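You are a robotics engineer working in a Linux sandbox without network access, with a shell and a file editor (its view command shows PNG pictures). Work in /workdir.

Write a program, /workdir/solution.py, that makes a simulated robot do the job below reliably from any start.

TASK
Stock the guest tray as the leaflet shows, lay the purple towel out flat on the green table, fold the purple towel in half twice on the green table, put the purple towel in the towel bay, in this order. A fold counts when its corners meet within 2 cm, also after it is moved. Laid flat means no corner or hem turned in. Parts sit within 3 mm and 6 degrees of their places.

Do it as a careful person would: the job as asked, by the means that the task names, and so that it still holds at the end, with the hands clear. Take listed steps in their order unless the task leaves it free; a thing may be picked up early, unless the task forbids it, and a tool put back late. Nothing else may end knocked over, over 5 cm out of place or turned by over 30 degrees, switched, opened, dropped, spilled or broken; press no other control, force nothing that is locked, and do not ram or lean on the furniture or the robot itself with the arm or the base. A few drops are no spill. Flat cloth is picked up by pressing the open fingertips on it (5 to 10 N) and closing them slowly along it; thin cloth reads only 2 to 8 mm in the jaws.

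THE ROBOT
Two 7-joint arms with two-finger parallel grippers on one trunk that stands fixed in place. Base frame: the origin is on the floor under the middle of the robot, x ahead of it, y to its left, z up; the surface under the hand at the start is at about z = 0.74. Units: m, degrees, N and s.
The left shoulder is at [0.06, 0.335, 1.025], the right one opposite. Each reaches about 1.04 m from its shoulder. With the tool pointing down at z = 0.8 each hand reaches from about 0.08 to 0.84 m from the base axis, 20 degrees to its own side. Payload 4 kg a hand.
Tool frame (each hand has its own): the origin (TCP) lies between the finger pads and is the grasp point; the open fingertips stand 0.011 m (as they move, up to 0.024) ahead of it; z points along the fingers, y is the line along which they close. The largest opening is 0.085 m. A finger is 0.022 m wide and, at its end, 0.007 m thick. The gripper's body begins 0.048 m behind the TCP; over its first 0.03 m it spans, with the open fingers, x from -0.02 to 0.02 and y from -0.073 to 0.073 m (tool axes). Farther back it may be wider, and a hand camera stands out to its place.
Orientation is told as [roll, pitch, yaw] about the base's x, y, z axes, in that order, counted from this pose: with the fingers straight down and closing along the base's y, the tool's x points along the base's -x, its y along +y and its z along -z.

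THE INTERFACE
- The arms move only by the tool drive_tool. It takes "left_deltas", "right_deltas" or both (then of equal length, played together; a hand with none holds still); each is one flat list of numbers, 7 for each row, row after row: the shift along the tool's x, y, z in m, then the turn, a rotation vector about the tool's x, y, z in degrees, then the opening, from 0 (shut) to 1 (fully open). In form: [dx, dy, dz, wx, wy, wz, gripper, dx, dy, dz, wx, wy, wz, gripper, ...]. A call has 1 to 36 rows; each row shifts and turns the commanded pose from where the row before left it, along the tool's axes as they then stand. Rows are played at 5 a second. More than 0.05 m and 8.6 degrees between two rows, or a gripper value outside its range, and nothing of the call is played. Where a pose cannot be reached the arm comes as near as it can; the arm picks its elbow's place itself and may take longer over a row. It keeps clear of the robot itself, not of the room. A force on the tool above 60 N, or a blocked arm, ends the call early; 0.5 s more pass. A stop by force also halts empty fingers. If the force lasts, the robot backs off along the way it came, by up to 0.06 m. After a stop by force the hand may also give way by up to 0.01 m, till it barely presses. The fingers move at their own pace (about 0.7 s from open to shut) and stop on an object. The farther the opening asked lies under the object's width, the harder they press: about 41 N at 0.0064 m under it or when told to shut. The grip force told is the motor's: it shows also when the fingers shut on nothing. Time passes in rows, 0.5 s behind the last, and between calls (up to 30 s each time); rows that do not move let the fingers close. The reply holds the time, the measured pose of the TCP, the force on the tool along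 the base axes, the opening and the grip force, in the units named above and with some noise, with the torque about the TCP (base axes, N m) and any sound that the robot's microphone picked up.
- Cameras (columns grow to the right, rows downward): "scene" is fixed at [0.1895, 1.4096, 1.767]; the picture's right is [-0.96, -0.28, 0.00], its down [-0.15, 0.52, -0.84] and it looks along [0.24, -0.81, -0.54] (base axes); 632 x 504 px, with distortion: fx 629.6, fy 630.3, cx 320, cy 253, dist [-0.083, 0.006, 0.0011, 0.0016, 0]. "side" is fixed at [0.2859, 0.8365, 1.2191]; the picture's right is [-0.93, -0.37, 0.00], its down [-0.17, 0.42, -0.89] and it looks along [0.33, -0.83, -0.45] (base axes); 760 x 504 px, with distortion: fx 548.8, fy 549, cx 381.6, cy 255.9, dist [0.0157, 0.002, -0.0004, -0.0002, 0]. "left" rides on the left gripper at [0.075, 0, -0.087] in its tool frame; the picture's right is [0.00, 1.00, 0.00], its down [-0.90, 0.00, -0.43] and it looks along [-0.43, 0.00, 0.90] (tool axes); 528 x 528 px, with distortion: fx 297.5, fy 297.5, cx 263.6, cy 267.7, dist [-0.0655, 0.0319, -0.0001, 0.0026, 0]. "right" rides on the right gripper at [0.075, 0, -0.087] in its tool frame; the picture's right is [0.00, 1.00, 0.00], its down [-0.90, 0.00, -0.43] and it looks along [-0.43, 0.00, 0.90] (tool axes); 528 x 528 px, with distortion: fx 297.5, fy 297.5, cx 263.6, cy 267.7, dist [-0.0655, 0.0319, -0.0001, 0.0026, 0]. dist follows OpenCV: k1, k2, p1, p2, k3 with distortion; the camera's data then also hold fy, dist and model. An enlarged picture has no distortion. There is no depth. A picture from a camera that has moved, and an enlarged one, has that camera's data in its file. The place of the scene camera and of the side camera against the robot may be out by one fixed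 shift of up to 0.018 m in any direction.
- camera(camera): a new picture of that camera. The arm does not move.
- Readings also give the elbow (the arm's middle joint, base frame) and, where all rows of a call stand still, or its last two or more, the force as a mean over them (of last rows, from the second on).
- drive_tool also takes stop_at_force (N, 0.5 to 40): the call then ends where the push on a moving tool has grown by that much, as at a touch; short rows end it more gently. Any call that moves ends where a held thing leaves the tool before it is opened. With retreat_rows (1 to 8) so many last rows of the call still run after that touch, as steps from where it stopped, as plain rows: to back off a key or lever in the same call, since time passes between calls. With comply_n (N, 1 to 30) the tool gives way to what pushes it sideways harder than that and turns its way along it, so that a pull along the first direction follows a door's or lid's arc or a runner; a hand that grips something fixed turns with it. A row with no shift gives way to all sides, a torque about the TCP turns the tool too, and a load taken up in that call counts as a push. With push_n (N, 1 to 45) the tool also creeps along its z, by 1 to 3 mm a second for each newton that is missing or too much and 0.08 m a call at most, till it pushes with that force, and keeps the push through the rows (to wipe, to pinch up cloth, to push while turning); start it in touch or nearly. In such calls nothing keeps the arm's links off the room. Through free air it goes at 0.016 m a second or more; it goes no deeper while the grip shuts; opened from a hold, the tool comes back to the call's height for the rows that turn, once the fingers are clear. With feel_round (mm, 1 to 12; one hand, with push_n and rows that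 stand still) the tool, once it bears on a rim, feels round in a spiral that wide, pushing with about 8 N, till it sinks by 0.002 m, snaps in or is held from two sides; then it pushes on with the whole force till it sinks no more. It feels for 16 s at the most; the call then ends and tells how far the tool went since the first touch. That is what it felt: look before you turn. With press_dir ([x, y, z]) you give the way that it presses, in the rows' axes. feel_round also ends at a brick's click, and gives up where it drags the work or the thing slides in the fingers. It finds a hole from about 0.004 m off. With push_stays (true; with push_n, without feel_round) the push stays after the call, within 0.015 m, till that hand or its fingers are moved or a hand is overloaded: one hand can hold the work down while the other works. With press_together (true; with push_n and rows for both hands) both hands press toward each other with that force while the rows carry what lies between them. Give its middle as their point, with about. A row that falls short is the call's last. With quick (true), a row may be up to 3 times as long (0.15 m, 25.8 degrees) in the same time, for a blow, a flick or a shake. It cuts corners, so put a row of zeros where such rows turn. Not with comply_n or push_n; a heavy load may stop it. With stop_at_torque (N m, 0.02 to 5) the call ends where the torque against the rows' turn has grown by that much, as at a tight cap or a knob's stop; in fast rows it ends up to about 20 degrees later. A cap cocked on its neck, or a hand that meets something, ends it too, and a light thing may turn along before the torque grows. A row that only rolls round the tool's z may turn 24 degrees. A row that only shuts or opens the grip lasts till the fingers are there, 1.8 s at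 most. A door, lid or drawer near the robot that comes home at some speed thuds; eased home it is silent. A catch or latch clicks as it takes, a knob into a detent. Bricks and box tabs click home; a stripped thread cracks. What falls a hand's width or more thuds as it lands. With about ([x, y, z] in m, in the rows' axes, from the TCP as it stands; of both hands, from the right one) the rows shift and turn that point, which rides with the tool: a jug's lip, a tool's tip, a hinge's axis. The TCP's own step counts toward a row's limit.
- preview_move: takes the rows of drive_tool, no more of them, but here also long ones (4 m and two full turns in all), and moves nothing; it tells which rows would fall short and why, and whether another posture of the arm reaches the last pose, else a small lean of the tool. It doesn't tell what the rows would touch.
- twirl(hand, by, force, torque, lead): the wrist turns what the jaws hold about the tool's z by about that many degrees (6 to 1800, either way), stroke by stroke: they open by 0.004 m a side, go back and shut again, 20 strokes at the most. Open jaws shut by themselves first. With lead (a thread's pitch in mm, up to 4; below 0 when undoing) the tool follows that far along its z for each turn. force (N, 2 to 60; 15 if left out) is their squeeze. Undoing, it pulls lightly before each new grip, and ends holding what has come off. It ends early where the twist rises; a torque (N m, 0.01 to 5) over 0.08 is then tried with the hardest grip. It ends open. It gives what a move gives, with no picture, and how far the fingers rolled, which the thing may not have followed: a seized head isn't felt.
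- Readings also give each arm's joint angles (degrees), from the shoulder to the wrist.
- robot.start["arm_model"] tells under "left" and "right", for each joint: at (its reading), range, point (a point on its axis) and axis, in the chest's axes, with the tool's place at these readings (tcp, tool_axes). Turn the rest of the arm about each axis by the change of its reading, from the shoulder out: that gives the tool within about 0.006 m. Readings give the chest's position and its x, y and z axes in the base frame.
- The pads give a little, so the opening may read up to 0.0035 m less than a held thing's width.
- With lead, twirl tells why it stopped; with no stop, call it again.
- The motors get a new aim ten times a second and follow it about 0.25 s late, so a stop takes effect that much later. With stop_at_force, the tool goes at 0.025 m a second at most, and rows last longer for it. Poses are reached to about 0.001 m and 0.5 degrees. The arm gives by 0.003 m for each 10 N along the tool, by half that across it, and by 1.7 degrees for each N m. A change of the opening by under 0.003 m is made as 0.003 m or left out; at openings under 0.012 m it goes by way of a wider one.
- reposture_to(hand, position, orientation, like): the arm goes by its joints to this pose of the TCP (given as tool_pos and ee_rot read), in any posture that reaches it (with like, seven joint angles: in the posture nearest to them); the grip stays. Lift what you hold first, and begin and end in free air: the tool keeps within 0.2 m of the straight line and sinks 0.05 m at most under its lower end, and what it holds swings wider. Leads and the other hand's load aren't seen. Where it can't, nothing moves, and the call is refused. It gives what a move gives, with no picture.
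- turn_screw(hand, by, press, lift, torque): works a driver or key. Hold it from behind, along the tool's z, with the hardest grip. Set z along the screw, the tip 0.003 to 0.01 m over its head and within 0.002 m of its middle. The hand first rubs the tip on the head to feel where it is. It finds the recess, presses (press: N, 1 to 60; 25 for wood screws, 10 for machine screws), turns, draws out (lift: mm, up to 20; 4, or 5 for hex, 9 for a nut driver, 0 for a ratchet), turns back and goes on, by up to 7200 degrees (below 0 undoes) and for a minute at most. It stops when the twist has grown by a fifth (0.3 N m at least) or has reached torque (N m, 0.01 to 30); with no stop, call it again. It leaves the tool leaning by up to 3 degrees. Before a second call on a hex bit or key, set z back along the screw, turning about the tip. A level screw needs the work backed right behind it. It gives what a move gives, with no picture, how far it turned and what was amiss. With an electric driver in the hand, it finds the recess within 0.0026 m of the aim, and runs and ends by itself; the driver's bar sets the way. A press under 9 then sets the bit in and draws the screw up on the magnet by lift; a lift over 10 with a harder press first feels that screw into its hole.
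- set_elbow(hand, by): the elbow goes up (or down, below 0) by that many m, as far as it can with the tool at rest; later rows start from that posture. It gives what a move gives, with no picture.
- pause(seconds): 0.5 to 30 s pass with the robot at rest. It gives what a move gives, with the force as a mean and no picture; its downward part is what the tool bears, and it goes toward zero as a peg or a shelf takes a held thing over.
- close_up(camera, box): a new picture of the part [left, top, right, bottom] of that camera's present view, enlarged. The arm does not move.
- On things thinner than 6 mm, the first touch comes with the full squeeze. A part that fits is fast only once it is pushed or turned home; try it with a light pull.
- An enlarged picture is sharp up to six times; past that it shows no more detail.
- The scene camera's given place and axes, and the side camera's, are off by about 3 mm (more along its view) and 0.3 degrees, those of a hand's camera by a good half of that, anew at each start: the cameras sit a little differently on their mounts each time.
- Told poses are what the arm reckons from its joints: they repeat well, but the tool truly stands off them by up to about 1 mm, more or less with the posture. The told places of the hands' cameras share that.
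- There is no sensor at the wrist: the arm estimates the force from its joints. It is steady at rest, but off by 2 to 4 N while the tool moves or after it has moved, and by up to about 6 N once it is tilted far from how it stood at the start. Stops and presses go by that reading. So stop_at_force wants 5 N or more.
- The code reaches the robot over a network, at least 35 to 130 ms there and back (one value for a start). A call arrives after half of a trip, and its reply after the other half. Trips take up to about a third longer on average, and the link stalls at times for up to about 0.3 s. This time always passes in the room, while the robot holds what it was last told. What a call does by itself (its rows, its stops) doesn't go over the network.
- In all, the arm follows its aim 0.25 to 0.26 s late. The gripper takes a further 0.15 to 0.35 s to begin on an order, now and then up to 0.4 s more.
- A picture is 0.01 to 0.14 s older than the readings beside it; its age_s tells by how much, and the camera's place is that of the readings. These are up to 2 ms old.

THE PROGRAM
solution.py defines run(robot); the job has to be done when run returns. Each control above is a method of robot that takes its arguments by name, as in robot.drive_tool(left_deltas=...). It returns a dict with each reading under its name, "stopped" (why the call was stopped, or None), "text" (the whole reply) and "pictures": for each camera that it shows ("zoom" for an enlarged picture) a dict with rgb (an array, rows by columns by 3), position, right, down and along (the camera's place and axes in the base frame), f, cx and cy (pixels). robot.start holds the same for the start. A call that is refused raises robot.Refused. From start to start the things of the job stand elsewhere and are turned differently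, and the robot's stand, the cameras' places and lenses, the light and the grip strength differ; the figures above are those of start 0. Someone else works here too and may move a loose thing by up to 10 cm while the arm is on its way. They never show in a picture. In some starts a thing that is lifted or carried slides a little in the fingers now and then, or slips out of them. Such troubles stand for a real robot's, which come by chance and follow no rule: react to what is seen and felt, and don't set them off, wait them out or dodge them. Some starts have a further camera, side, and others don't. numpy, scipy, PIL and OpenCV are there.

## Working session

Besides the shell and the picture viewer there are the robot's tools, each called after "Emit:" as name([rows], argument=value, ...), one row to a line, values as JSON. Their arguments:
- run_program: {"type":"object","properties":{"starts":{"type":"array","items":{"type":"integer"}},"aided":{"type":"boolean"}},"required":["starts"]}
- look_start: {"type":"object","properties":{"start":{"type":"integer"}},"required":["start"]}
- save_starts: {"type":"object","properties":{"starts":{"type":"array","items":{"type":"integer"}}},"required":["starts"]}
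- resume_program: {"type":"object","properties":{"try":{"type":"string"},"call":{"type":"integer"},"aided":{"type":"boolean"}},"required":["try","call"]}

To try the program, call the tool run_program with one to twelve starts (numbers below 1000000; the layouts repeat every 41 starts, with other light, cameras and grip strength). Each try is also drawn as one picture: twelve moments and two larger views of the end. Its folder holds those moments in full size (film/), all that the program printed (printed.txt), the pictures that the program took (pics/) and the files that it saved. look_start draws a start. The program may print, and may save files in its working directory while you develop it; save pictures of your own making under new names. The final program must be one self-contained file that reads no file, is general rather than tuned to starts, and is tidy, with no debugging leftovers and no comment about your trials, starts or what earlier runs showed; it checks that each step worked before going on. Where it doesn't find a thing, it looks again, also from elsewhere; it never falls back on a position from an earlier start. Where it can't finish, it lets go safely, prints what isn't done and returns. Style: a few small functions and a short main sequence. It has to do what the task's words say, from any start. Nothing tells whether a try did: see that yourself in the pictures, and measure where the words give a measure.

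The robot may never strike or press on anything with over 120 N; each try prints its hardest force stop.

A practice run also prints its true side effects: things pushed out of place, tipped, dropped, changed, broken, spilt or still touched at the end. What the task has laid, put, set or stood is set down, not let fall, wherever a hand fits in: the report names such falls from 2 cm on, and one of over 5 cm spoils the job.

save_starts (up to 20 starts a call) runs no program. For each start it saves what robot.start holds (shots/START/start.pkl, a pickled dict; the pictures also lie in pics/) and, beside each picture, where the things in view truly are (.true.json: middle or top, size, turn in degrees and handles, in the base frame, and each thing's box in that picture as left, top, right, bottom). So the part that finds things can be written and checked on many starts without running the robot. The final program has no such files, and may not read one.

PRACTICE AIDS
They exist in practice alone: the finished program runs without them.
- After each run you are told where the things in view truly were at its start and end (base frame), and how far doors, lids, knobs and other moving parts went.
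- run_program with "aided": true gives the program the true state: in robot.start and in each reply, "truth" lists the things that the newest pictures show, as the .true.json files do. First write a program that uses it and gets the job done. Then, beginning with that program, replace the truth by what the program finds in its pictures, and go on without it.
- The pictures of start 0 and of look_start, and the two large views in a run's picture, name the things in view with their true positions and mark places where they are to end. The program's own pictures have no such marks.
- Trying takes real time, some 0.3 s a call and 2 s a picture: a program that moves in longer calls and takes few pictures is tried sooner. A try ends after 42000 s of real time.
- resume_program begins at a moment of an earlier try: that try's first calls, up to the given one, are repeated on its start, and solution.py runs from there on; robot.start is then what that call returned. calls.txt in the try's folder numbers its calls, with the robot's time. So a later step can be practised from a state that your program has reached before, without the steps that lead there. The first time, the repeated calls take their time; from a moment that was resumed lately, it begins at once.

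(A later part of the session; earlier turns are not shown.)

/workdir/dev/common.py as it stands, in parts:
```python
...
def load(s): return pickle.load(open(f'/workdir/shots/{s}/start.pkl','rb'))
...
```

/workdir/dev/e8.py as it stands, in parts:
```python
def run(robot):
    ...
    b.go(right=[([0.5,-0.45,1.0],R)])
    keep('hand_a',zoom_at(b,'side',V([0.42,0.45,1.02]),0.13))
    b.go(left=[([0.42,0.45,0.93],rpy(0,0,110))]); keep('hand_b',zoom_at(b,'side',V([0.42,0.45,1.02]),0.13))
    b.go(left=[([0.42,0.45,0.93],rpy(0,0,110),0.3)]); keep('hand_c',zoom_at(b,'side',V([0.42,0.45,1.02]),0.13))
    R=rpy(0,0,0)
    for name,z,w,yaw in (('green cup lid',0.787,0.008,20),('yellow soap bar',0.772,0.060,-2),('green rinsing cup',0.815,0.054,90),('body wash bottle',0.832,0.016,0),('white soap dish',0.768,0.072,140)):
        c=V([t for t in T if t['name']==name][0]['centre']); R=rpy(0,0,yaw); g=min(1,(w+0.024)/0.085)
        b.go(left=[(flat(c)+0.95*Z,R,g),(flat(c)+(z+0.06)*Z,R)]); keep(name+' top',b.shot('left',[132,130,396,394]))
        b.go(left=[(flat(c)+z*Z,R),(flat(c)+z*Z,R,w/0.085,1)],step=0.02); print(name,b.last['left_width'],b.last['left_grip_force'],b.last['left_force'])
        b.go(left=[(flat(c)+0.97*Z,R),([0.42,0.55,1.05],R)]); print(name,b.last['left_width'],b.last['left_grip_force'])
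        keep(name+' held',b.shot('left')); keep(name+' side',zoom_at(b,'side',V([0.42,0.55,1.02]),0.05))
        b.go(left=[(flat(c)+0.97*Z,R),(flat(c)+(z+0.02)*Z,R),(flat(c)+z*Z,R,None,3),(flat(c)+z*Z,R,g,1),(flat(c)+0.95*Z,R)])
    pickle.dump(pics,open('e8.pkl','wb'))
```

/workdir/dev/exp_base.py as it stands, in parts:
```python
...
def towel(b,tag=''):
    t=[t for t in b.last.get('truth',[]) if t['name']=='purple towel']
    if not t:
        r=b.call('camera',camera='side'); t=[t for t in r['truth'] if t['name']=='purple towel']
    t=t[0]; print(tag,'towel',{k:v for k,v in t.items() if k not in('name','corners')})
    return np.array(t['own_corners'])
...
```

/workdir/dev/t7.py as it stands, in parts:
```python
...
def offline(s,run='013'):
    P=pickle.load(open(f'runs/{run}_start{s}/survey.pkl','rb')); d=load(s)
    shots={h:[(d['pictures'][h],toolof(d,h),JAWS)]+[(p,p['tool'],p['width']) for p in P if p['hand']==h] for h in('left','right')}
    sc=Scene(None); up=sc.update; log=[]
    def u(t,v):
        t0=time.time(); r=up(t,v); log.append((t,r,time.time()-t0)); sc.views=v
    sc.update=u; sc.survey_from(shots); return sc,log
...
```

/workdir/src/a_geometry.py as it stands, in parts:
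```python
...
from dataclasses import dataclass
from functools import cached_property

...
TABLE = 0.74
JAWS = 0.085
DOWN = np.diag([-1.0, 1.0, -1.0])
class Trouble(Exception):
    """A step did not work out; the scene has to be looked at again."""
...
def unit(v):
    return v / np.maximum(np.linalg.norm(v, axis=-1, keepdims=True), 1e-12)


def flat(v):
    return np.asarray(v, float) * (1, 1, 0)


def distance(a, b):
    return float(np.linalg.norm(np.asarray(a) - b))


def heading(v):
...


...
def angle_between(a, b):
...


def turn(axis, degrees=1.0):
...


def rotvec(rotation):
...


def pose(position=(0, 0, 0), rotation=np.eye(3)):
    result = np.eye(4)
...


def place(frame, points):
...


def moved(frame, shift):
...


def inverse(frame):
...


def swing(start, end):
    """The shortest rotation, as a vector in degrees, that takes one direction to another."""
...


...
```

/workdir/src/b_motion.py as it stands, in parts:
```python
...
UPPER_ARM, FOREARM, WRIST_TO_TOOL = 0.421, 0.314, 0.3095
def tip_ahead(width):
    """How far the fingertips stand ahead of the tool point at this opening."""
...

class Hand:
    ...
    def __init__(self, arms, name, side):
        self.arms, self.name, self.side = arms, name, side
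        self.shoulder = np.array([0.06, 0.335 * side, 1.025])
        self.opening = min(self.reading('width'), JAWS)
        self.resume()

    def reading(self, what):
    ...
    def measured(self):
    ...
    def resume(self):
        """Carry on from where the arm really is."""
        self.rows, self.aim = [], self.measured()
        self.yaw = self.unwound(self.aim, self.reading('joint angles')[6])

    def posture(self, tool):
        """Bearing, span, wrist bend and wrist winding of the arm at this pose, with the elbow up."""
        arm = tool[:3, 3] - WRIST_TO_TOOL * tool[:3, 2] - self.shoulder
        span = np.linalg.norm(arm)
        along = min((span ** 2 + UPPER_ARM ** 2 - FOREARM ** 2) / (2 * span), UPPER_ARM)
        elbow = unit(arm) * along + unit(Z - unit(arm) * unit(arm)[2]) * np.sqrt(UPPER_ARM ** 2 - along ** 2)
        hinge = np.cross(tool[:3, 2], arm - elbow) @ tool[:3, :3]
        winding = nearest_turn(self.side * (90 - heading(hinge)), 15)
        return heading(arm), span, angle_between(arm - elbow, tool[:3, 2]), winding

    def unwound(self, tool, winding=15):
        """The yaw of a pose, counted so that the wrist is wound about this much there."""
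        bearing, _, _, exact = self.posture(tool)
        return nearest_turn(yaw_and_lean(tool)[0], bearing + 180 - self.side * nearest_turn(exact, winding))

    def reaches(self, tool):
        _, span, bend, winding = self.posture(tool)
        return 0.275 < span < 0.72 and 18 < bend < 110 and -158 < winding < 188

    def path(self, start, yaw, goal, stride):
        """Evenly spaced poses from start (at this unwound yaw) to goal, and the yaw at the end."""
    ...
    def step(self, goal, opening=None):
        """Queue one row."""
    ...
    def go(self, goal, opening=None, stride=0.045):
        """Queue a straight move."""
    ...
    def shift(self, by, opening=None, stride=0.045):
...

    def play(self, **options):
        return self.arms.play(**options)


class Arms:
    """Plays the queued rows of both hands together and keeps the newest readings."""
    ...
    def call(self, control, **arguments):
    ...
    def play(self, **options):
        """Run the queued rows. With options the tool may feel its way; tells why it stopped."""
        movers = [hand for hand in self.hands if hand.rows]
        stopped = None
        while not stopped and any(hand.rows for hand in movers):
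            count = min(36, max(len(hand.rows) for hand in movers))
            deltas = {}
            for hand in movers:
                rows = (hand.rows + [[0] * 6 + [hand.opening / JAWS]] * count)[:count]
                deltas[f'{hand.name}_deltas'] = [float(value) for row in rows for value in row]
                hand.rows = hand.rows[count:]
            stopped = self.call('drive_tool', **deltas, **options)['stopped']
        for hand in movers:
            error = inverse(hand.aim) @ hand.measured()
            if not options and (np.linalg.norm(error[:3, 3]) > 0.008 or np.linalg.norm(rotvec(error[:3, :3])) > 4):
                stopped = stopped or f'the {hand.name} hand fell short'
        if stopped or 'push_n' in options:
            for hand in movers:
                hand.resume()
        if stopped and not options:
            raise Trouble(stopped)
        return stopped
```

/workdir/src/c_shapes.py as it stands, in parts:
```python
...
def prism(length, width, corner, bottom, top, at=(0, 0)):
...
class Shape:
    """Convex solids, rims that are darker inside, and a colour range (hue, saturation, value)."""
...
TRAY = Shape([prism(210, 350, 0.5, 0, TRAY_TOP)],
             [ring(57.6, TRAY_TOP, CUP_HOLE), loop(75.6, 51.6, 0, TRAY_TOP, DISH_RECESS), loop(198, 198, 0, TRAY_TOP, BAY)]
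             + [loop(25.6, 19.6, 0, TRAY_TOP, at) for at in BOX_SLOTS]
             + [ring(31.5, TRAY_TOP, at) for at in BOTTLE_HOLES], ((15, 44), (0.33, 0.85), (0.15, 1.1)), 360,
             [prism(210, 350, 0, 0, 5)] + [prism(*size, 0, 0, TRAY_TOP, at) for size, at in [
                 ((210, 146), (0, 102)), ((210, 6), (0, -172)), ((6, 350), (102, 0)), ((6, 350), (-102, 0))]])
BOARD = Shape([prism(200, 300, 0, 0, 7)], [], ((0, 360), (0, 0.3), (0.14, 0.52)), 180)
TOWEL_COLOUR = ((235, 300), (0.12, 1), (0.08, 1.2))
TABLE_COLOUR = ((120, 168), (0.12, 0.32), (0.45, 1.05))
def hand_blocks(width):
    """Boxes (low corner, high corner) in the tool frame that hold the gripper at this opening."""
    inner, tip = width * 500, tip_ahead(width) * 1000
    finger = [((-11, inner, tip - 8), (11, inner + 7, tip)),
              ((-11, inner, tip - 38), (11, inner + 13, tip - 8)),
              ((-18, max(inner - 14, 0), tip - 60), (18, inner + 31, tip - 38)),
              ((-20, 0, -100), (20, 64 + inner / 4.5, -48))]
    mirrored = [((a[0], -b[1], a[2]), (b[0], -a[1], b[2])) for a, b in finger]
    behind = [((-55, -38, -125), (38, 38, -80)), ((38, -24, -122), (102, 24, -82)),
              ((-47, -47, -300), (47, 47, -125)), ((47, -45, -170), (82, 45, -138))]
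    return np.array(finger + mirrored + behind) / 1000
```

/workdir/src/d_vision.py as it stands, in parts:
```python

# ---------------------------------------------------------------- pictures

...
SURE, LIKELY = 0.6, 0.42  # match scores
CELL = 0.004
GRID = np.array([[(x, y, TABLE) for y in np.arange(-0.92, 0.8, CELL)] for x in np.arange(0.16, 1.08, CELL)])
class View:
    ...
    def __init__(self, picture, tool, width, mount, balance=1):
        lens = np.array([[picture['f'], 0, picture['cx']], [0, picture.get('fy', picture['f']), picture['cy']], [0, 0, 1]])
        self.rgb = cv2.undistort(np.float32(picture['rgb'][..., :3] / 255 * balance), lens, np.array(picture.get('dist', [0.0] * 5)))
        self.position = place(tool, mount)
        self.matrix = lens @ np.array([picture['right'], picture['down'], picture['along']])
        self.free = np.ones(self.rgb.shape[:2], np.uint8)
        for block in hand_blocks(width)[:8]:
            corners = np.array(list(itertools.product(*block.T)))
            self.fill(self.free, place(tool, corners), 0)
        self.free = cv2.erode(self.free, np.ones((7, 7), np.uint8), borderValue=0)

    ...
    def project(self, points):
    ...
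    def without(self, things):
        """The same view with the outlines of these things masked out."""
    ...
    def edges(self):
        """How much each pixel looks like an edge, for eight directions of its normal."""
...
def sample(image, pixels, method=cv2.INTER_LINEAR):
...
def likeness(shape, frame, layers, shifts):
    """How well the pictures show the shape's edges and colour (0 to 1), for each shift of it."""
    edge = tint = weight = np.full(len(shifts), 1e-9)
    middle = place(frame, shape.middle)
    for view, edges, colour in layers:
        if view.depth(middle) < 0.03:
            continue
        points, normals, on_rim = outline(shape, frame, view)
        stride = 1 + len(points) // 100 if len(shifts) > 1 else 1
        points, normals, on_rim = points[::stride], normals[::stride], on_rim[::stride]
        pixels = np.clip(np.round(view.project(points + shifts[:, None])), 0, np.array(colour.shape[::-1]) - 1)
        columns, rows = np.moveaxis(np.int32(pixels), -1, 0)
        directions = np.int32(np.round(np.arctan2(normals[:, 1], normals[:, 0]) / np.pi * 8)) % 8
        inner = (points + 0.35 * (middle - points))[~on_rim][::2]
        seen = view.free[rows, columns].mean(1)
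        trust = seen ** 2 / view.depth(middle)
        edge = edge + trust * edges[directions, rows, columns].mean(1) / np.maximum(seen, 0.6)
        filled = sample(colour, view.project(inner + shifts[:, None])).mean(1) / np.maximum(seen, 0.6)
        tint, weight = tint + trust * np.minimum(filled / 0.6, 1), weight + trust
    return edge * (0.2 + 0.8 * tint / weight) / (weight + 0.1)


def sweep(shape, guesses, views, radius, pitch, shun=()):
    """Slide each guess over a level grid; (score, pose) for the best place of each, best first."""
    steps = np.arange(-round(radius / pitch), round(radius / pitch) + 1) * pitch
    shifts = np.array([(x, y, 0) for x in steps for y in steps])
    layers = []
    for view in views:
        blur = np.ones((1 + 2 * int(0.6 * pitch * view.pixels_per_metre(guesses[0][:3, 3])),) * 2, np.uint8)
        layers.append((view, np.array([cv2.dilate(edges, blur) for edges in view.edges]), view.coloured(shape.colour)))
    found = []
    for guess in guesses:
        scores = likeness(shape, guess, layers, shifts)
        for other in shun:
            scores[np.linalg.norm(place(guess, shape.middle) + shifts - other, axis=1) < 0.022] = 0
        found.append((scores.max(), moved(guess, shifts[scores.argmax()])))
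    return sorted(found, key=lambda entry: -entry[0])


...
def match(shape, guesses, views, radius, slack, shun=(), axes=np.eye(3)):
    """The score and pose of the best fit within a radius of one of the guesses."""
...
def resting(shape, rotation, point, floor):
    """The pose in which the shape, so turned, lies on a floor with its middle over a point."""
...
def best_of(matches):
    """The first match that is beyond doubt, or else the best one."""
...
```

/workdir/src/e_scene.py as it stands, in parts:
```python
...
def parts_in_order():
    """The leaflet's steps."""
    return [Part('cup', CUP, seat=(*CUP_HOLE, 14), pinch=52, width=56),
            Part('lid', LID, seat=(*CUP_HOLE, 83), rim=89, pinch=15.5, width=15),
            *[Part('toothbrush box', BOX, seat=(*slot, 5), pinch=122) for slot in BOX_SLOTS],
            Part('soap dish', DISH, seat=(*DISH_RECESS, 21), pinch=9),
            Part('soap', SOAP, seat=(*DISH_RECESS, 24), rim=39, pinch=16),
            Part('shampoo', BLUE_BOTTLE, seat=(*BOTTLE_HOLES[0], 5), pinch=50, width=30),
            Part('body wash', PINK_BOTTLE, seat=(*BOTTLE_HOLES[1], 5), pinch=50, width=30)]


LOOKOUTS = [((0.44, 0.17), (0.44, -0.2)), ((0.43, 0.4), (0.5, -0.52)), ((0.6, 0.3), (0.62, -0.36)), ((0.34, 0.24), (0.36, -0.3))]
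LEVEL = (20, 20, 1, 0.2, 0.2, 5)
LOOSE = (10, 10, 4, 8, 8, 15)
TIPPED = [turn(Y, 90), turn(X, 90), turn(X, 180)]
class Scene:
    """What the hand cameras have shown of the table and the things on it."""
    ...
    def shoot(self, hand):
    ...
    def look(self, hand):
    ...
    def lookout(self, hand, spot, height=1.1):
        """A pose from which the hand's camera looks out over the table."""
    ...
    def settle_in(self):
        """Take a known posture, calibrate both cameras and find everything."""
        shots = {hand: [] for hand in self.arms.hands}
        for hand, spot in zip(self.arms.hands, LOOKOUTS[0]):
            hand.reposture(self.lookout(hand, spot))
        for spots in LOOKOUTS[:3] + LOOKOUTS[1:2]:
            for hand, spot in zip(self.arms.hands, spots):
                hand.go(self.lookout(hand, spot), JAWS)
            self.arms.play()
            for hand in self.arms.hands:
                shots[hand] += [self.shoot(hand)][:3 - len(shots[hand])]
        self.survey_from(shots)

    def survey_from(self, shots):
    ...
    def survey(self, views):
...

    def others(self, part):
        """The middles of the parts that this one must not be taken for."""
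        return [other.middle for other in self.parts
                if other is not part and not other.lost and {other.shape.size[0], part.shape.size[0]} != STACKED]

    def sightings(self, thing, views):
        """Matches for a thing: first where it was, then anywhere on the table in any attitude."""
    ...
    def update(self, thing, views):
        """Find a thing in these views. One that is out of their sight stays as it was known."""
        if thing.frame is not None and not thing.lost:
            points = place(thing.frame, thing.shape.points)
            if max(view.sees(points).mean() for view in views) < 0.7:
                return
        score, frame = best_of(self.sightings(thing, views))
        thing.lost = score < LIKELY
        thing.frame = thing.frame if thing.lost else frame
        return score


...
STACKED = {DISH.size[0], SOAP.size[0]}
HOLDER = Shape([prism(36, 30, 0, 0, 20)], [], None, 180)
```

```bash
cd /workdir; python3 - <<'E'
s=open('src/d_vision.py').read()
a=s.index('        stride = 1 + len(points)'); b=s.index('def sweep(')
s=s[:a]+'''        enough = min(0.6, 100 / len(points))
        stride = 1 + len(points) // 110 if len(shifts) > 1 else 1
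        points, normals, on_rim = points[::stride], normals[::stride], on_rim[::stride]
        pixels = np.clip(np.round(view.project(points + shifts[:, None])), 0, np.array(colour.shape[::-1]) - 1)
        columns, rows = np.moveaxis(np.int32(pixels), -1, 0)
        directions = np.int32(np.round(np.arctan2(normals[:, 1], normals[:, 0]) / np.pi * 8)) % 8
        seen = view.free[rows, columns].mean(1)
        trust = seen ** 2 / view.depth(middle)
        edge = edge + trust * edges[directions, rows, columns].mean(1) / np.maximum(seen, enough)
        inner = view.project((points + 0.35 * (middle - points))[::2] + shifts[:, None])
        filled = sample(colour, inner).mean(1) / np.maximum(sample(view.free, inner).mean(1), 0.05)
        tint, weight = tint + trust * np.minimum(filled / 0.6, 1), weight + trust
    return edge * (0.2 + 0.8 * tint / weight) / (weight + 0.03)


'''+s[b:]
s=s.replace("hand_blocks(width)[:8]","hand_blocks(width)[:10]")
open('src/d_vision.py','w').write(s)
s=open('src/c_shapes.py').read()
s=s.replace('''    finger = [((-11, inner, tip - 8), (11, inner + 7, tip)),
              ((-11, inner, tip - 38), (11, inner + 13, tip - 8)),
''','''    finger = [((-8, inner, tip - 8), (8, inner + 7, tip)),
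              ((-11, inner, tip - 38), (11, inner + 7, tip - 3)),
              ((-8, inner, tip - 38), (8, inner + 13, tip - 8)),
''')
s=s.replace("TOWEL_COLOUR =","HOLDER = Shape([prism(36, 30, 0, 0, 20)], [], None, 180)\nTOWEL_COLOUR =")
open('src/c_shapes.py','w').write(s)
s=open('src/e_scene.py').read()
s=s.replace("HOLDER = Shape([prism(36, 30, 0, 0, 20)], [], None, 180)\n","").replace("pinch=122","pinch=126")
s=s.replace('''        for spots in LOOKOUTS[:3] + LOOKOUTS[1:2]:
            for hand, spot in zip(self.arms.hands, spots):
                hand.go(self.lookout(hand, spot), JAWS)
            self.arms.play()
            for hand in self.arms.hands:
                shots[hand] += [self.shoot(hand)][:3 - len(shots[hand])]
        self.survey_from(shots)
''','''        for spots in LOOKOUTS[:3]:
            for hand, spot in zip(self.arms.hands, spots):
                hand.go(self.lookout(hand, spot), JAWS)
            self.arms.play()
            for hand in self.arms.hands:
                shots[hand].append(self.shoot(hand))
        self.survey_from(shots)
''')
s=s.replace("LOOKOUTS = [((0.44, 0.17), (0.44, -0.2)), ((0.43, 0.4), (0.5, -0.52)), ((0.6, 0.3), (0.62, -0.36)), ((0.34, 0.24), (0.36, -0.3))]",
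"LOOKOUTS = [((0.41, 0.14), (0.41, -0.2)), ((0.61, 0.28), (0.63, -0.36)), ((0.45, 0.38), (0.48, -0.52))]")
s=s.replace('''        score, frame = best_of(self.sightings(thing, views))
''','''        score, frame = best_of(self.sightings(thing, views))
        note('update', thing.name, round(score, 2), frame is not None and show(frame))  #dev
''')
open('src/e_scene.py','w').write(s)
s=open('src/b_motion.py').read()
s=s.replace('''        return heading(arm), span, angle_between(arm - elbow, tool[:3, 2]), winding
''','''        roll = angle_between(tool[:3, :3] @ hinge, np.cross(arm, Z))
        return heading(arm), span, angle_between(arm - elbow, tool[:3, 2]), roll, winding
''').replace("Bearing, span, wrist bend and wrist winding of the arm at this pose, with the elbow up.","Bearing, span, wrist bend, forearm roll and wrist winding at this pose, with the elbow up.")
s=s.replace("bearing, _, _, exact = self.posture(tool)","bearing, *_, exact = self.posture(tool)")
s=s.replace('''        _, span, bend, winding = self.posture(tool)
        return 0.275 < span < 0.72 and 18 < bend < 110 and -158 < winding < 188
''','''        _, span, bend, roll, winding = self.posture(tool)
        return 0.275 < span < 0.72 and 18 < bend < 110 and roll < 85 and -158 < winding < 188
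''')
s=s.replace('''    def play(self, **options):
        return self.arms.play(**options)
''','''    def grip(self, opening):
        self.step(self.aim, opening)
        self.play()

    def reposture(self, tool):
        """Go to a pose by the joints, ending with the elbow up."""
        bearing, _, bend, _, winding = self.posture(tool)
        angles = Rotation.from_matrix(tool[:3, :3] @ DOWN).as_euler('xyz', degrees=True)
        self.arms.call('reposture_to', hand=self.name, position=tool[:3, 3].tolist(), orientation=angles.tolist(),
                       like=[-float(bearing), 20, 0, 80, 0, float(bend), float(winding)])
        self.resume()

    def play(self, **options):
        return self.arms.play(**options)
''')
s=s.replace("        self.opening = min(self.reading('width'), JAWS)\n","        self.opening = min(self.reading('width'), JAWS)\n        self.load = self.held = None  # the part in the jaws, and its pose in the tool's frame\n")
s=s.replace('''        if stopped or 'push_n' in options:
''','''        if stopped: note('stopped:', stopped)  #dev
        if stopped or 'push_n' in options:
''')
open('src/b_motion.py','w').write(s)
E
cat > src/f_planning.py <<'E'

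# ---------------------------------------------------------------- planning

BACK_OFF = 0.065
LEANS = (0, 15, -15, 30, -30, 45, -45, 60, -60)


@lru_cache(maxsize=None)
def hand_points(millimetres):
    """Points all over the gripper's surface at this opening."""
    points = []
    for low, high in hand_blocks(millimetres / 1000):
        spacing = 0.007 if high[2] > -0.02 else 0.014
        grid = np.array(list(itertools.product(*(np.linspace(a, b, 2 + int((b - a) / spacing)) for a, b in zip(low, high)))))
        points.append(grid[(np.isclose(grid, low) | np.isclose(grid, high)).any(1)])
    return np.vstack(points)


def backed(tool, by=BACK_OFF):
    return tool @ pose(-Z * by)


def at_least(tool, height):
    return moved(tool, Z * max(0, height - tool[2, 3]))


class Obstacles:
    """Everything known to be in a hand's way, as boxes and upright cylinders."""

    def __init__(self, scene, but=None):
        self.blocks = [(pose((0, 0, -0.5)), np.array([0.17, 0.6, 0.4]), 0)]  # the robot's own stand
        for thing in [scene.tray, scene.board, scene.leaflet, *scene.holders, *scene.parts]:
            if thing.frame is not None and thing is not but:
                for block in thing.shape.blocks or thing.shape.solids:
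                    half = np.ptp(block, axis=0) / 2
                    self.add(thing.frame @ pose(block.min(0) + half), half, 0 if thing.shape.symmetry else half[0])
        if scene.towel.any() and not (but and but.frame is not None and scene.towel[cell_of(but.middle)]):
            middle, size, yaw = cv2.minAreaRect(np.float32(GRID[scene.towel][:, :2]))
            self.add(pose((*middle, TABLE), turn(Z, yaw)), np.array([size[0] / 2, size[1] / 2, 0.04]), 0.02)

    def add(self, frame, half, corner):
        self.blocks.append((inverse(frame), half, corner))

    def gaps(self, points):
        """How near the points come to the table and to each block."""
        middle = (points.min(0) + points.max(0)) / 2
        radius = distance(points.max(0), middle)
        gaps = [points[:, 2].min() - TABLE]
        for into, half, corner in self.blocks:
            if np.linalg.norm(np.maximum(abs(place(into, middle)) - half, 0)) < radius + 0.03:
                x, y, z = (abs(place(into, points)) - half + (corner, corner, 0)).T
                side = np.hypot(np.maximum(x, 0), np.maximum(y, 0)) - corner
                gaps.append(np.hypot(np.maximum(side, 0), np.maximum(z, 0)).min())
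        return np.array(gaps)


def cell_of(point):
    return tuple(np.clip(np.round((point - GRID[0, 0])[:2] / CELL).astype(int), 0, np.array(GRID.shape[:2]) - 1))


def travel(scene, hand, goal, opening=None):
    """Queue a move to a pose, no higher than it takes to pass over everything."""
    obstacles = Obstacles(scene, but=hand.load)
    points = hand_points(round(1000 * max(hand.opening, opening or 0)))
    if hand.load:
        points = np.vstack([points, place(hand.held, hand.load.shape.points[::3])])
    for height in np.arange(min(hand.aim[2, 3], goal[2, 3]), 1.16, 0.015):
        up, over = at_least(hand.aim, height), at_least(goal, height)
        way = [up] + hand.path(up, hand.yaw, over, 0.025)[0]
        if all(0.255 < hand.posture(tool)[1] and obstacles.gaps(place(tool, points)).min() > 0.018 for tool in way):
            break
    for corner in (up, over, goal):
        if not np.allclose(corner, hand.aim, atol=1e-5):
            hand.go(within_reach(hand, corner), opening).step(hand.aim)
    return hand


def within_reach(hand, tool):
    """The pose, drawn in toward the shoulder if the arm is too short for it."""
    while hand.posture(tool)[1] > 0.73:
        tool = moved(tool, 0.003 * unit(flat(hand.shoulder - backed(tool, WRIST_TO_TOOL)[:3, 3])))
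    return tool


@dataclass
class Plan:
    """A way to move a part: the tool's pose in the part's frame, and the part's pose at the end."""
    cost: float
    hand: Hand
    grip: np.ndarray
    width: float
    goal: np.ndarray


def grips(part, lean):
    """(tool pose in the part's frame, width) for each direction in which the jaws can close on it."""
    for angle in range(0, 360, 90 if part.shape.symmetry else 15):
        width = part.width / 1000 if part.width else part.shape.size[1 - angle // 90 % 2]
        tips = Z * (part.pinch + 8 * abs(np.sin(np.radians(lean)))) / 1000
        yield backed(pose(tips, turn(Z, angle) @ turn(Y, lean) @ DOWN), tip_ahead(width)), width


class Planner:
    """Chooses how to take hold of one part, so that the hand is clear both there and at the goal."""

    def __init__(self, scene, part):
        self.scene, self.part, self.costs = scene, part, {}
        self.obstacles = Obstacles(scene, but=part)

    def cost(self, hand, tool, width, room):
        key = hand, width, room, (np.round(tool, 3) + 0.0).tobytes()
        if key not in self.costs:
            self.costs[key] = np.inf
            if hand.reaches(tool) and hand.reaches(backed(tool)):
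                opened = hand_points(round(1000 * min(width + room, JAWS)))
                points = [place(backed(tool, by), opened) for by in (0, 0.03, BACK_OFF)]
                gaps = self.obstacles.gaps(np.vstack(points + [place(tool, hand_points(round(1000 * width)))]))
                if gaps.min() > 0.0008:
                    _, span, _, _, winding = hand.posture(tool)
                    self.costs[key] = (2 * np.square(np.maximum(1 - gaps / 0.015, 0)).sum()
                                       + max(abs(winding) - 160, 0) / 40 + max(span - 0.69, 0) * 10)
        return self.costs[key]

    def plans(self, hand, start, goals, facing=None):
        """The possible plans, best first. The hand's camera should end on the side of `facing`."""
        found = []
        for lean in LEANS:
            if found and min(plan.cost for plan in found) < abs(lean) / 15 + 1.5:
                break
            for grip, width in grips(self.part, lean):
                pick = start @ grip
                cost = self.cost(hand, pick, width, PICK_ROOM) + abs(lean) / 20
                if np.isfinite(cost) and abs(pick[2, 1]) < 0.4:
                    yaw = hand.unwound(pick)
                    cost += abs(yaw - hand.yaw) / 500 + 2 * abs(pick[2, 1]) + max(angle_between(pick[:3, 2], -Z) - 45, 0) / 20
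                    for goal in goals:
                        put = goal @ grip
                        total = cost + self.cost(hand, put, width, PUT_ROOM)
                        if np.isfinite(total):
                            total += abs(hand.unwound(put) - yaw) / 400
                            total += 0 if facing is None else angle_between(flat(put[:3, 0]), flat(facing - goal[:3, 3])) / 90
                            found.append(Plan(total, hand, grip, width, goal))
        return sorted(found, key=lambda plan: plan.cost)

    def to_seat(self, start):
        """The best plan for the right hand to take the part from this pose to its seat, if any."""
        seat = seat_of(self.scene, self.part)
        goals = [seat @ pose(rotation=turn(Z, spin)) for spin in range(0, 360, self.part.shape.symmetry or 15)]
        return next(iter(self.plans(self.scene.arms.right, start, goals, self.scene.tray.middle)), None)

    def to_relay(self):
        """The best plan to stand the part where the right hand can take it on from, if any."""
        for spot in relay_spots(self.scene, self.part):
            goals = [pose(spot, turn(Z, yaw)) for yaw in range(0, 360, 15)]
            for hand in self.scene.arms.hands:
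                plans = self.plans(hand, self.part.frame, goals)
                distinct = list({id(plan.goal): plan for plan in plans[::-1]}.values())
                distinct = sorted(distinct, key=lambda plan: plan.cost)[:12 if self.part.shape.symmetry else 1]
                pairs = [(plan, self.to_seat(plan.goal)) for plan in distinct]
                if any(onward for _, onward in pairs):
                    return min(pairs, key=lambda pair: pair[0].cost + (pair[1].cost if pair[1] else np.inf))[0]
        return None

    def to_turn_over(self):
        """A plan that lays an awkward part down on its side, turned so that it can be stood up."""
        for spot in relay_spots(self.scene, self.part):
            goals = [resting(self.part.shape, turn(Z, yaw) @ tip, spot, TABLE) for yaw in range(0, 360, 30) for tip in TIPPED[:2]]
            upright = [pose(spot, turn(Z, yaw)) for yaw in range(0, 360, 30)]
            goals = [goal for goal in goals if any(self.plans(hand, goal, upright) for hand in self.scene.arms.hands)]
            for hand in self.scene.arms.hands:
                for plan in self.plans(hand, self.part.frame, goals):
                    return plan
        return None


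PICK_ROOM, PUT_ROOM = 0.016, 0.009


def seat_of(scene, part):
    return scene.tray.frame @ pose(np.array(part.seat) / 1000)


def relay_spots(scene, part):
    """Bare spots of the table that both hands reach, the roomiest first."""
    bare = scene.bare.copy()
    for other in scene.parts:
        if other.frame is not None:
            near = np.linalg.norm(flat(GRID - other.middle), axis=-1) < 0.04
            bare = bare | near & (scene.table > 0) & ~scene.towel if other is part and part.frame[2, 3] < TABLE + 0.003 else bare & ~near
    room = ndimage.distance_transform_edt(ndimage.binary_closing(bare, iterations=2)) * CELL
    worth = np.minimum(room, 0.07) + 0.2 * np.minimum(ndimage.distance_transform_edt(scene.table) * CELL, 0.12)
    worth -= 0.04 * abs(GRID[..., 1] - (scene.tray.middle[1] + 0.42)) + 0.1 * np.maximum(GRID[..., 0] - 0.5, 0)
    for hand in scene.arms.hands:
        away = np.linalg.norm(flat(GRID - hand.shoulder), axis=-1)
        worth -= np.maximum(away - 0.66, 0) + np.maximum(0.33 - away, 0)
    worth[room < 0.035] = -1
    for _ in range(3):
        spot = GRID[np.unravel_index(worth.argmax(), worth.shape)]
        if worth.max() > -1:
            yield spot
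        worth[np.linalg.norm(GRID - spot, axis=-1) < 0.06] = -1
E
cat > src/g_parts.py <<'E'

# ---------------------------------------------------------------- stocking the tray

def tilt_of(frame):
    return angle_between(frame[:3, 2], Z)


def tidied(part, frame):
    """A fitted pose made exact where the part plainly stands or lies level."""
    middle = place(frame, part.shape.middle)
    rotation = frame[:3, :3]
    if not part.shape.symmetry:
        rotation = turn(swing(Z, rotation[:, 2])) if tilt_of(frame) < 60 else turn(Z, heading(rotation[:, 2])) @ turn(Y, tilt_of(frame))
    if tilt_of(frame) < 3:
        rotation = turn(swing(rotation[:, 2], Z)) @ rotation
    return pose(middle, rotation) @ pose(-part.shape.middle)


def close_look(scene, hand, part):
    """Fit the part from near by. One that stands on the table or board is fitted as just that."""
    views = [scene.look(hand)]
    score, frame = match(part.shape, [part.frame], views, 0.012, LOOSE, scene.others(part))
    note('close', part.name, round(score, 2), show(frame))  #dev
    if tilt_of(frame) < 20:
        floor = TABLE + (BOARD.size[2] if scene.on_board(frame[:3, 3]) else 0)
        level = resting(part.shape, turn(swing(frame[:3, 2], Z)) @ frame[:3, :3], place(frame, part.shape.middle), floor)
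        level_score, level = match(part.shape, [level], views, 0.008, (5, 5, 0.3, 0.2, 0.2, 10))
        note('  level', round(level_score, 2), show(level), truly(scene, part, level))  #dev
        score, frame = (level_score, level) if level_score > score - 0.03 else (score, frame)
    keep(views[0], part.name + '_close', [(part.shape, frame)])  #dev
    if score < LIKELY:
        raise Trouble(f'the {part.name} is no longer where it was')
    part.frame = tidied(part, frame)


def pick(scene, part, plan, replan):
    """Hover over the part, look again, take hold of it and lift it clear."""
    hand = plan.hand
    for _ in range(3):
        hover = backed(part.frame @ plan.grip)
        travel(scene, hand, hover, min(plan.width + PICK_ROOM, JAWS)).play()
        close_look(scene, hand, part)
        if not np.isfinite(Planner(scene, part).cost(hand, part.frame @ plan.grip, plan.width, PICK_ROOM)):
            plan = replan()
        if plan is None or plan.hand is not hand:
            raise Trouble(f'the {part.name} lies otherwise than it seemed')
        error = inverse(hover) @ backed(part.frame @ plan.grip)
        if np.linalg.norm(error[:3, 3]) < 0.03 and np.linalg.norm(rotvec(error[:3, :3])) < 25:
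            break
    grasp = part.frame @ plan.grip
    hand.go(backed(grasp, BACK_OFF - 0.01), min(plan.width + PICK_ROOM, JAWS), 0.015).play()
    if hand.go(grasp, stride=0.005).play(stop_at_force=10):
        raise Trouble(f'the fingers met something over the {part.name}')
    hand.grip(plan.width - 0.0028)
    note('grip', part.name, plan.width, hand.reading('width'), hand.reading('grip_force'), hand.reading('force'), hand.reading('joint angles'))  #dev
    if abs(hand.reading('width') - plan.width) > 0.004 or hand.reading('grip_force') < 5:
        raise Trouble(f'the fingers missed the {part.name}')
    hand.load, hand.held = part, inverse(plan.grip)
    part.seated = False
    hand.shift(0.024 * (part.frame[:3, 2] if tilt_of(part.frame) < 20 else Z), stride=0.012)
    return plan


def look_in_hand(hand, view):
    """Find how the held part sits in the jaws: as it was taken, unless it has clearly slid."""
    tool, shape = hand.measured(), hand.load.shape
    axes, expected = tool[:3, :3], tool @ hand.held
    score, frame = match(shape, [expected], [view], 0.003, (2, 0.6, 0.5, 0.4, 0.6, 0.5), axes=axes)
    slid = [moved(tool @ pose(rotation=turn(Y, angle)) @ hand.held, -Z * drop)
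            for angle in range(-15, 16, 5) for drop in (0, 0.004, 0.008, 0.012)]
    slid_score, slid_frame = match(shape, slid, [view], 0.008, (4, 0.6, 3, 0.5, 4, 0.5), axes=axes)
    note('in hand', hand.load.name, round(score, 2), show(inverse(expected) @ frame), '| slid', round(slid_score, 2), show(inverse(expected) @ slid_frame))  #dev
    if slid_score > score + 0.06:
        score, frame = slid_score, slid_frame
    if score > 0.3:
        hand.held = inverse(tool) @ frame
    hand.load.frame = tool @ hand.held


def lower(hand, goal):
    """Go down until the held part bears on something; tells how far above the goal it ended."""
    hand.go(moved(goal, -0.004 * Z), stride=0.002).play(stop_at_force=7)
    return hand.measured()[2, 3] - goal[2, 3]


def release(hand):
    """Open the jaws a little and queue the way back."""
    hand.load.frame = hand.measured() @ hand.held
    hand.load = None
    hand.grip(hand.reading('width') + PUT_ROOM)
    hand.go(backed(hand.aim), stride=0.022)


def set_down(scene, hand, goal):
    """Carry the held part to a pose on the table and leave it there."""
    part = hand.load
    travel(scene, hand, moved(goal @ inverse(hand.held), 0.022 * Z)).play()
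    view = scene.look(hand)
    look_in_hand(hand, view)
    keep(view, part.name + '_relay', [(part.shape, part.frame)])  #dev
    tool = goal @ inverse(hand.held)
    hand.go(moved(tool, 0.008 * Z), stride=0.007).play()
    above = lower(hand, tool)
    note('set down', round(above * 1000, 1), hand.reading('force'))  #dev
    if above > 0.01:
        raise Trouble(f'something is in the way of the {part.name}')
    release(hand)
    part.frame = goal


def line_up(scene, hand, spin):
    """Hold the part over its seat, going by pictures that show both; gives the tool's pose when it is home."""
    part = hand.load
    clear = Z * (part.rim - part.seat[2] + 12) / 1000
    for attempt in range(4):
        home = seat_of(scene, part) @ spin @ inverse(hand.held)
        error = inverse(hand.aim) @ moved(home, clear)
        if attempt and np.linalg.norm(error[:3, 3]) < 0.004 and np.linalg.norm(rotvec(error[:3, :3])) < 2.5:
            return home
        if np.linalg.norm(error[:3, 3]) > 0.02:
            travel(scene, hand, moved(home, clear)).play()
        else:
            hand.go(moved(home, clear), stride=0.01).play()
        view = scene.look(hand)
        look_in_hand(hand, view)
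        score, frame = match(TRAY, [scene.tray.frame], [view.without(other for other in scene.parts if other.seated or other is part)], 0.01, (5, 5, 0.5, 0.1, 0.1, 2))
        note('tray', round(score, 2), show(frame), 'seat moved', np.round((frame @ inverse(scene.tray.frame) @ seat_of(scene, part) - seat_of(scene, part))[:3, 3] * 1000, 1))  #dev
        keep(view, part.name + '_seat', [(part.shape, part.frame), (TRAY, frame)])  #dev
        if score < LIKELY:
            raise Trouble('the tray is no longer where it was')
        scene.tray.frame = frame
    raise Trouble(f'the {part.name} would not line up with its seat')


def seat(scene, hand, spin):
    """Lower the held part into its seat, feeling for the hole if it catches on the rim."""
    part = hand.load
    depth = (part.rim - part.seat[2]) / 1000
    for _ in range(3):
        home = line_up(scene, hand, spin)
        hand.go(moved(home, Z * (depth + 0.005)), stride=0.007).play()
        above = lower(hand, home)
        note('lowered', part.name, round(above * 1000, 1), hand.reading('force'), hand.reading('joint angles'))  #dev
        if above > 0.0025:
            for _ in range(5):
                hand.step(hand.aim)
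            hand.play(push_n=12, feel_round=3, press_dir=(-Z @ hand.aim[:3, :3]).tolist())
            above = hand.measured()[2, 3] - home[2, 3]
            note('felt', round(above * 1000, 1), np.round((hand.measured() - home)[:2, 3] * 1000, 1), hand.arms.latest['text'][:260])  #dev
        if above < 0.0025:
            release(hand)
            return
        hand.shift(Z * (depth + 0.008 - above), stride=0.006).play()
    raise Trouble(f'the {part.name} would not go into its seat')


def check_seated(scene, hand, part):
    """Look at the part from where the hand is, and note whether it sits in its place."""
    view, place_for = scene.look(hand), seat_of(scene, part)
    score, frame = match(part.shape, [place_for], [view], 0.006, (5, 5, 0.5, 3, 3, 5))
    error = inverse(place_for) @ frame
    note('check', part.name, round(score, 2), show(error), truly(scene, part, frame))  #dev
    keep(view, part.name + '_check', [(part.shape, frame)])  #dev
    part.frame, part.lost = frame, score < LIKELY
    part.seated = score > LIKELY and np.linalg.norm(error[:2, 3]) < 0.003 and tilt_of(error) < 4


def park(scene, hand):
    travel(scene, hand, scene.lookout(hand, LOOKOUTS[-1][hand.side < 0]), JAWS)


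def stock(scene, part):
    """Bring one part to its seat: by way of the relay spot, unless the right hand can take it as it stands."""
    left, right = scene.arms.hands
    scene.arms.play()
    scene.update(part, [scene.look(left)])
    for _ in range(4):
        if part.lost:
            raise Trouble(f'the {part.name} is not to be seen')
        part.frame = tidied(part, part.frame)
        planner = Planner(scene, part)
        plan = planner.to_seat(part.frame) if tilt_of(part.frame) < 1 and part.frame[1, 3] < 0.12 else None
        if plan:
            break
        plan = planner.to_relay() or planner.to_turn_over()
        if plan is None:
            raise Trouble(f'neither hand can get at the {part.name}')
        note('relay', part.name, plan.hand.name, round(plan.cost, 2), show(plan.goal), 'grip', show(plan.grip))  #dev
        park(scene, right) if distance(right.aim[:3, 3], plan.goal[:3, 3]) < 0.3 and plan.hand is left else None
        plan = pick(scene, part, plan, lambda: Planner(scene, part).to_relay())
        set_down(scene, plan.hand, plan.goal)
        park(scene, left)
    else:
        raise Trouble(f'the {part.name} could not be stood up')
    note('seat', part.name, round(plan.cost, 2), 'grip', show(plan.grip))  #dev
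    plan = pick(scene, part, plan, lambda: Planner(scene, part).to_seat(part.frame))
    seat(scene, right, pose(rotation=seat_of(scene, part)[:3, :3].T @ plan.goal[:3, :3]))
    right.play()
    check_seated(scene, right, part)
    if not part.seated:
        raise Trouble(f'the {part.name} does not sit in its place')
E
cat > src/z_main.py <<'E'

# ---------------------------------------------------------------- the job

def recover(scene):
    """Put down what is held, lift both hands clear and look at everything afresh."""
    for hand in scene.arms.hands:
        hand.resume()
    for hand in scene.arms.hands:
        if hand.load and hand.reading('grip_force') > 5 and hand.reading('width') > hand.opening + 0.001:
            hand.shift(0.03 * Z).play()
            spot = next(relay_spots(scene, hand.load))
            set_down(scene, hand, pose(spot, turn(Z, heading((hand.aim @ hand.held)[:3, 0]))))
        else:
            if hand.load:
                hand.load.frame, hand.load.lost, hand.load = None, True, None
            hand.grip(hand.reading('width') + PUT_ROOM)
            hand.go(within_reach(hand, backed(hand.aim, 0.05 if hand.aim[2, 3] < 1 else 0)), stride=0.02)
        hand.play()
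    views = []
    for spots in LOOKOUTS:
        for hand, spot in zip(scene.arms.hands, spots):
            travel(scene, hand, scene.lookout(hand, spot), JAWS)
        scene.arms.play()
        views += [scene.look(hand) for hand in scene.arms.hands]
    scene.survey(views)


def persist(scene, step, *arguments):
    """Do a step; after trouble, recover and try it again."""
    for attempt in range(4):
        try:
            if attempt:
                recover(scene)
            return step(scene, *arguments)
        except Trouble as trouble:
            print(f'Trouble: {trouble}')
    raise Trouble('too many attempts')


def run(robot):
    scene = Scene(Arms(robot))
    watch(scene)  #dev
    try:
        scene.settle_in()
        for part in scene.parts:
            persist(scene, stock, part)
    except Trouble as trouble:
        print(f'Not done: {trouble}')
    note('end')  #dev
E
cat > src/y_dev.py <<'E'
import time, pickle  #dev
DEV = {'n': 0, 't0': time.time(), 'scene': None, 'last': {}}  #dev
def show(T):  #dev
    return '%s yaw %.1f tilt %.1f' % (np.round(T[:3, 3] * 1000, 1), heading(T[:3, 0]), angle_between(T[:3, 2], Z))  #dev
def note(*a):  #dev
    s = DEV['scene']  #dev
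    if s: print('[%d %.0f %.0f]' % (DEV['n'], s.arms.latest['clock'], time.time() - DEV['t0']), *a, flush=True)  #dev
def watch(scene):  #dev
    DEV['scene'] = scene; call = scene.arms.call  #dev
    def spy(control, **k):  #dev
        DEV['n'] += 1; r = call(control, **k)  #dev
        if control == 'camera': DEV['shot'] = r['pictures'][k['camera']]  #dev
        for t in r.get('truth') or []:  #dev
            if 'centre' in t:  #dev
                old = DEV['last'].setdefault(t['name'], []); held = [h.load.name for h in scene.arms.hands if h.load]  #dev
                if old and min(distance(o, t['centre']) for o in old) > 0.01 and not held and 'towel' not in t['name']: note('TRUTH moved', t['name'], t['centre'], t.get('yaw'), t.get('tilt'))  #dev
                old.append(t['centre'])  #dev
        DEV['truth'] = r.get('truth') or DEV.get('truth')  #dev
        return r  #dev
    scene.arms.call = spy  #dev
def truly(scene, part, frame):  #dev
    m = place(frame, part.shape.middle); ts = [t for t in DEV.get('truth') or [] if 'centre' in t and 'size' in t and abs(t['size'][0] - part.shape.size[0]) < 0.0016 and abs(t['size'][2] - part.shape.size[2]) < 0.002]  #dev
    if not ts: return ''  #dev
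    t = min(ts, key=lambda t: distance(m, t['centre'])); return 'TRUE err %s yaw %s tilt %s z %s' % (np.round((m - t['centre']) * 1000, 1), t['yaw'], t['tilt'], t['centre'][2])  #dev
def keep(view, name, items):  #dev
    s = DEV['scene']  #dev
    pickle.dump(dict(rgb=np.uint8(np.clip(view.rgb * 200, 0, 255)), position=view.position, matrix=view.matrix, free=np.packbits(view.free), items=[([k for k, v in globals().items() if v is a][0], b) for a, b in items], tools={h.name: h.measured() for h in s.arms.hands}), open('v%03d_%s.pkl' % (DEV['n'], name.replace(' ', '')), 'wb'))  #dev
E
python3 - <<'E'
s=open('/workdir/src/a_geometry.py').read()
s=s.replace("from functools import cached_property","from functools import cached_property, lru_cache"); open('/workdir/src/a_geometry.py','w').write(s)
s=open('/workdir/src/e_scene.py').read()
s=s.replace('''    def others(self, part):''','''    def on_board(self, point):
        return self.board.frame is not None and (abs(place(inverse(self.board.frame), point)) < BOARD.size / 2)[:2].all()

    def others(self, part):''')
open('/workdir/src/e_scene.py','w').write(s)
E
cat > build.sh <<'E'
#!/bin/bash
# dev build: all sources; "./build.sh final" strips the dev lines
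cd /workdir
if [ "$1" = final ]; then cat src/*.py | grep -v '#dev$' > solution.py; else cat src/*.py > solution.py; fi
python3 -c "import solution" && wc -l solution.py
E
chmod +x build.sh; ./build.sh
cat > dev/t9.py <<'E'
from lib import *
from t7 import offline
class Fake:
    def __init__(s,d): s.start=d
for s in map(int,sys.argv[1:]):
    sc,log=offline(s); sc.arms=Arms(Fake(load(s))); print('==',s,show(sc.tray.frame))
    for h in sc.arms.hands: h.aim=sc.lookout(h,LOOKOUTS[-1][h.side<0]); h.yaw=h.unwound(h.aim)
    for p in sc.parts:
        t0=time.time(); p.frame=tidied(p,p.frame); pl=Planner(sc,p); a=pl.to_relay(); tag=''
        if a is None: a=pl.to_turn_over(); tag='TURN'
        if a is None: print(p.name,'NO PLAN'); p.frame=seat_of(sc,p); continue
        if tag: print(p.name,tag,show(a.goal),time.time()-t0); p.frame=a.goal; a=pl.to_relay()
        b=pl.to_seat(a.goal)
        f=lambda q,F:'%.1f lean %d w%d wind %d>%d'%(q.cost,round(180-tilt_of(q.grip)),q.width*1000,q.hand.posture(F@q.grip)[4],q.hand.posture(q.goal@q.grip)[4])
        print('  %-8s'%p.name[:8],a.hand.name,f(a,p.frame),a.goal[:2,3].round(2),'|',f(b,a.goal),'%.1fs'%(time.time()-t0)); p.frame=b.goal; p.seated=True
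E
python3 dev/t9.py 11 15 > /tmp/a.txt 2>&1 & python3 dev/t9.py 26 36; wait; cat /tmp/a.txt
```

```text
1243 solution.py
== 26 [ 502.5  -534.48  739.91] yaw -31.63 tilt 0.20
  cup      left 0.2 lean 0 w56 wind 130>88 [ 0.3  -0.11] | 0.5 lean 0 w56 wind -72>-85 0.5s
  lid      left 0.0 lean 0 w15 wind 145>88 [ 0.3  -0.11] | 0.8 lean 0 w15 wind -57>-85 0.6s
  toothbru left 0.1 lean 0 w18 wind 78>28 [ 0.3  -0.11] | 0.6 lean 0 w24 wind -42>-112 0.3s
  toothbru left 0.2 lean 0 w18 wind 93>-1 [ 0.3  -0.11] | 0.8 lean 0 w18 wind 77>159 0.3s
  soap dis left 1.9 lean 15 w50 wind 167>126 [0.49 0.09] | 4.0 lean 0 w74 wind -89>-107 1.0s
  soap     left 0.5 lean 0 w62 wind -5>-61 [ 0.3  -0.11] | 2.8 lean 0 w62 wind -42>-107 0.4s
  shampoo  left 0.0 lean 0 w30 wind 133>88 [ 0.3  -0.11] | 0.8 lean 0 w30 wind -72>-104 0.4s
  body was left 0.0 lean 0 w30 wind 130>88 [ 0.3  -0.11] | 1.7 lean 0 w30 wind -72>-148 0.4s
== 36 [ 670.52 -578.66  739.21] yaw -51.99 tilt 0.03
  cup      left 1.1 lean 0 w56 wind 157>114 [ 0.47 -0.16] | 0.6 lean 0 w56 wind -38>-102 0.4s
  lid      left 1.5 lean 15 w15 wind 164>-51 [ 0.47 -0.16] | 1.0 lean 0 w15 wind -23>-102 0.3s
  toothbru left 0.1 lean 0 w18 wind 81>39 [ 0.47 -0.16] | 2.4 lean 15 w18 wind 91>-45 0.2s
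  toothbru left 0.2 lean 0 w24 wind 162>99 [ 0.47 -0.16] | 2.6 lean 30 w18 wind 53>124 0.5s
  soap dis left 1.8 lean 15 w74 wind 162>-69 [ 0.47 -0.16] | 3.6 lean 0 w74 wind -23>-127 0.5s
  soap     left 0.1 lean 0 w62 wind 159>129 [ 0.47 -0.16] | 2.8 lean 0 w62 wind -23>-127 0.4s
  shampoo  left 0.0 lean 0 w30 wind 133>99 [ 0.47 -0.16] | 1.4 lean 15 w30 wind -109>-127 0.6s
  body was left 0.0 lean 0 w30 wind 131>99 [ 0.47 -0.16] | 1.4 lean 15 w30 wind 91>177 0.5s
== 11 [ 506.14 -521.45  740.71] yaw -50.93 tilt 0.23
  cup      left 0.0 lean 0 w56 wind 147>122 [0.53 0.09] | 0.5 lean 0 w56 wind -147>-104 0.6s
  lid      left 0.0 lean 0 w15 wind 146>122 [0.53 0.09] | 0.8 lean 0 w15 wind -147>-104 0.6s
  toothbru left 0.1 lean 0 w18 wind 86>62 [0.53 0.09] | 0.7 lean 0 w24 wind -42>-129 0.3s
  toothbru left 0.2 lean 0 w18 wind 94>32 [0.53 0.09] | 0.7 lean 0 w18 wind 77>143 0.2s
  soap dis left 1.5 lean 15 w50 wind 136>35 [0.53 0.09] | 3.6 lean 0 w74 wind 2>-128 0.7s
  soap     left 0.2 lean 0 w62 wind 162>137 [0.53 0.09] | 2.8 lean 0 w62 wind -27>-128 0.5s
  shampoo  left 1.3 lean 15 w30 wind 172>112 [0.53 0.09] | 0.8 lean 0 w30 wind -147>-123 0.3s
  body was left 0.0 lean 0 w30 wind 133>122 [0.53 0.09] | 2.0 lean 0 w30 wind -117>-60 0.4s
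== 15 [ 744.26 -580.37  738.94] yaw 38.54 tilt 0.12
  cup      left 0.1 lean 0 w56 wind 159>126 [ 0.42 -0.16] | 0.4 lean 0 w56 wind -40>-3 0.5s
  lid      left 0.7 lean 0 w15 wind 159>126 [ 0.42 -0.16] | 1.3 lean 0 w15 wind -25>-3 0.3s
  toothbru left 0.1 lean 0 w18 wind 86>36 [ 0.42 -0.16] | 0.4 lean 0 w24 wind -25>-39 0.2s
  toothbru left 0.1 lean 0 w18 wind 82>36 [ 0.42 -0.16] | 1.3 lean 0 w18 wind -115>-133 0.2s
  soap dis left 3.1 lean 15 w74 wind 32>104 [ 0.42 -0.16] | 4.6 lean 0 w74 wind -25>-30 0.3s
  soap     left 1.4 lean 0 w62 wind 9>-53 [ 0.42 -0.16] | 3.8 lean 0 w62 wind -25>-30 0.3s
  shampoo  left 0.1 lean 0 w30 wind 150>126 [ 0.42 -0.16] | 0.6 lean 0 w30 wind -25>-35 0.5s
  body was left 0.1 lean 0 w30 wind 148>126 [ 0.42 -0.16] | 3.0 lean 30 w30 wind -13>-87 0.7s
```

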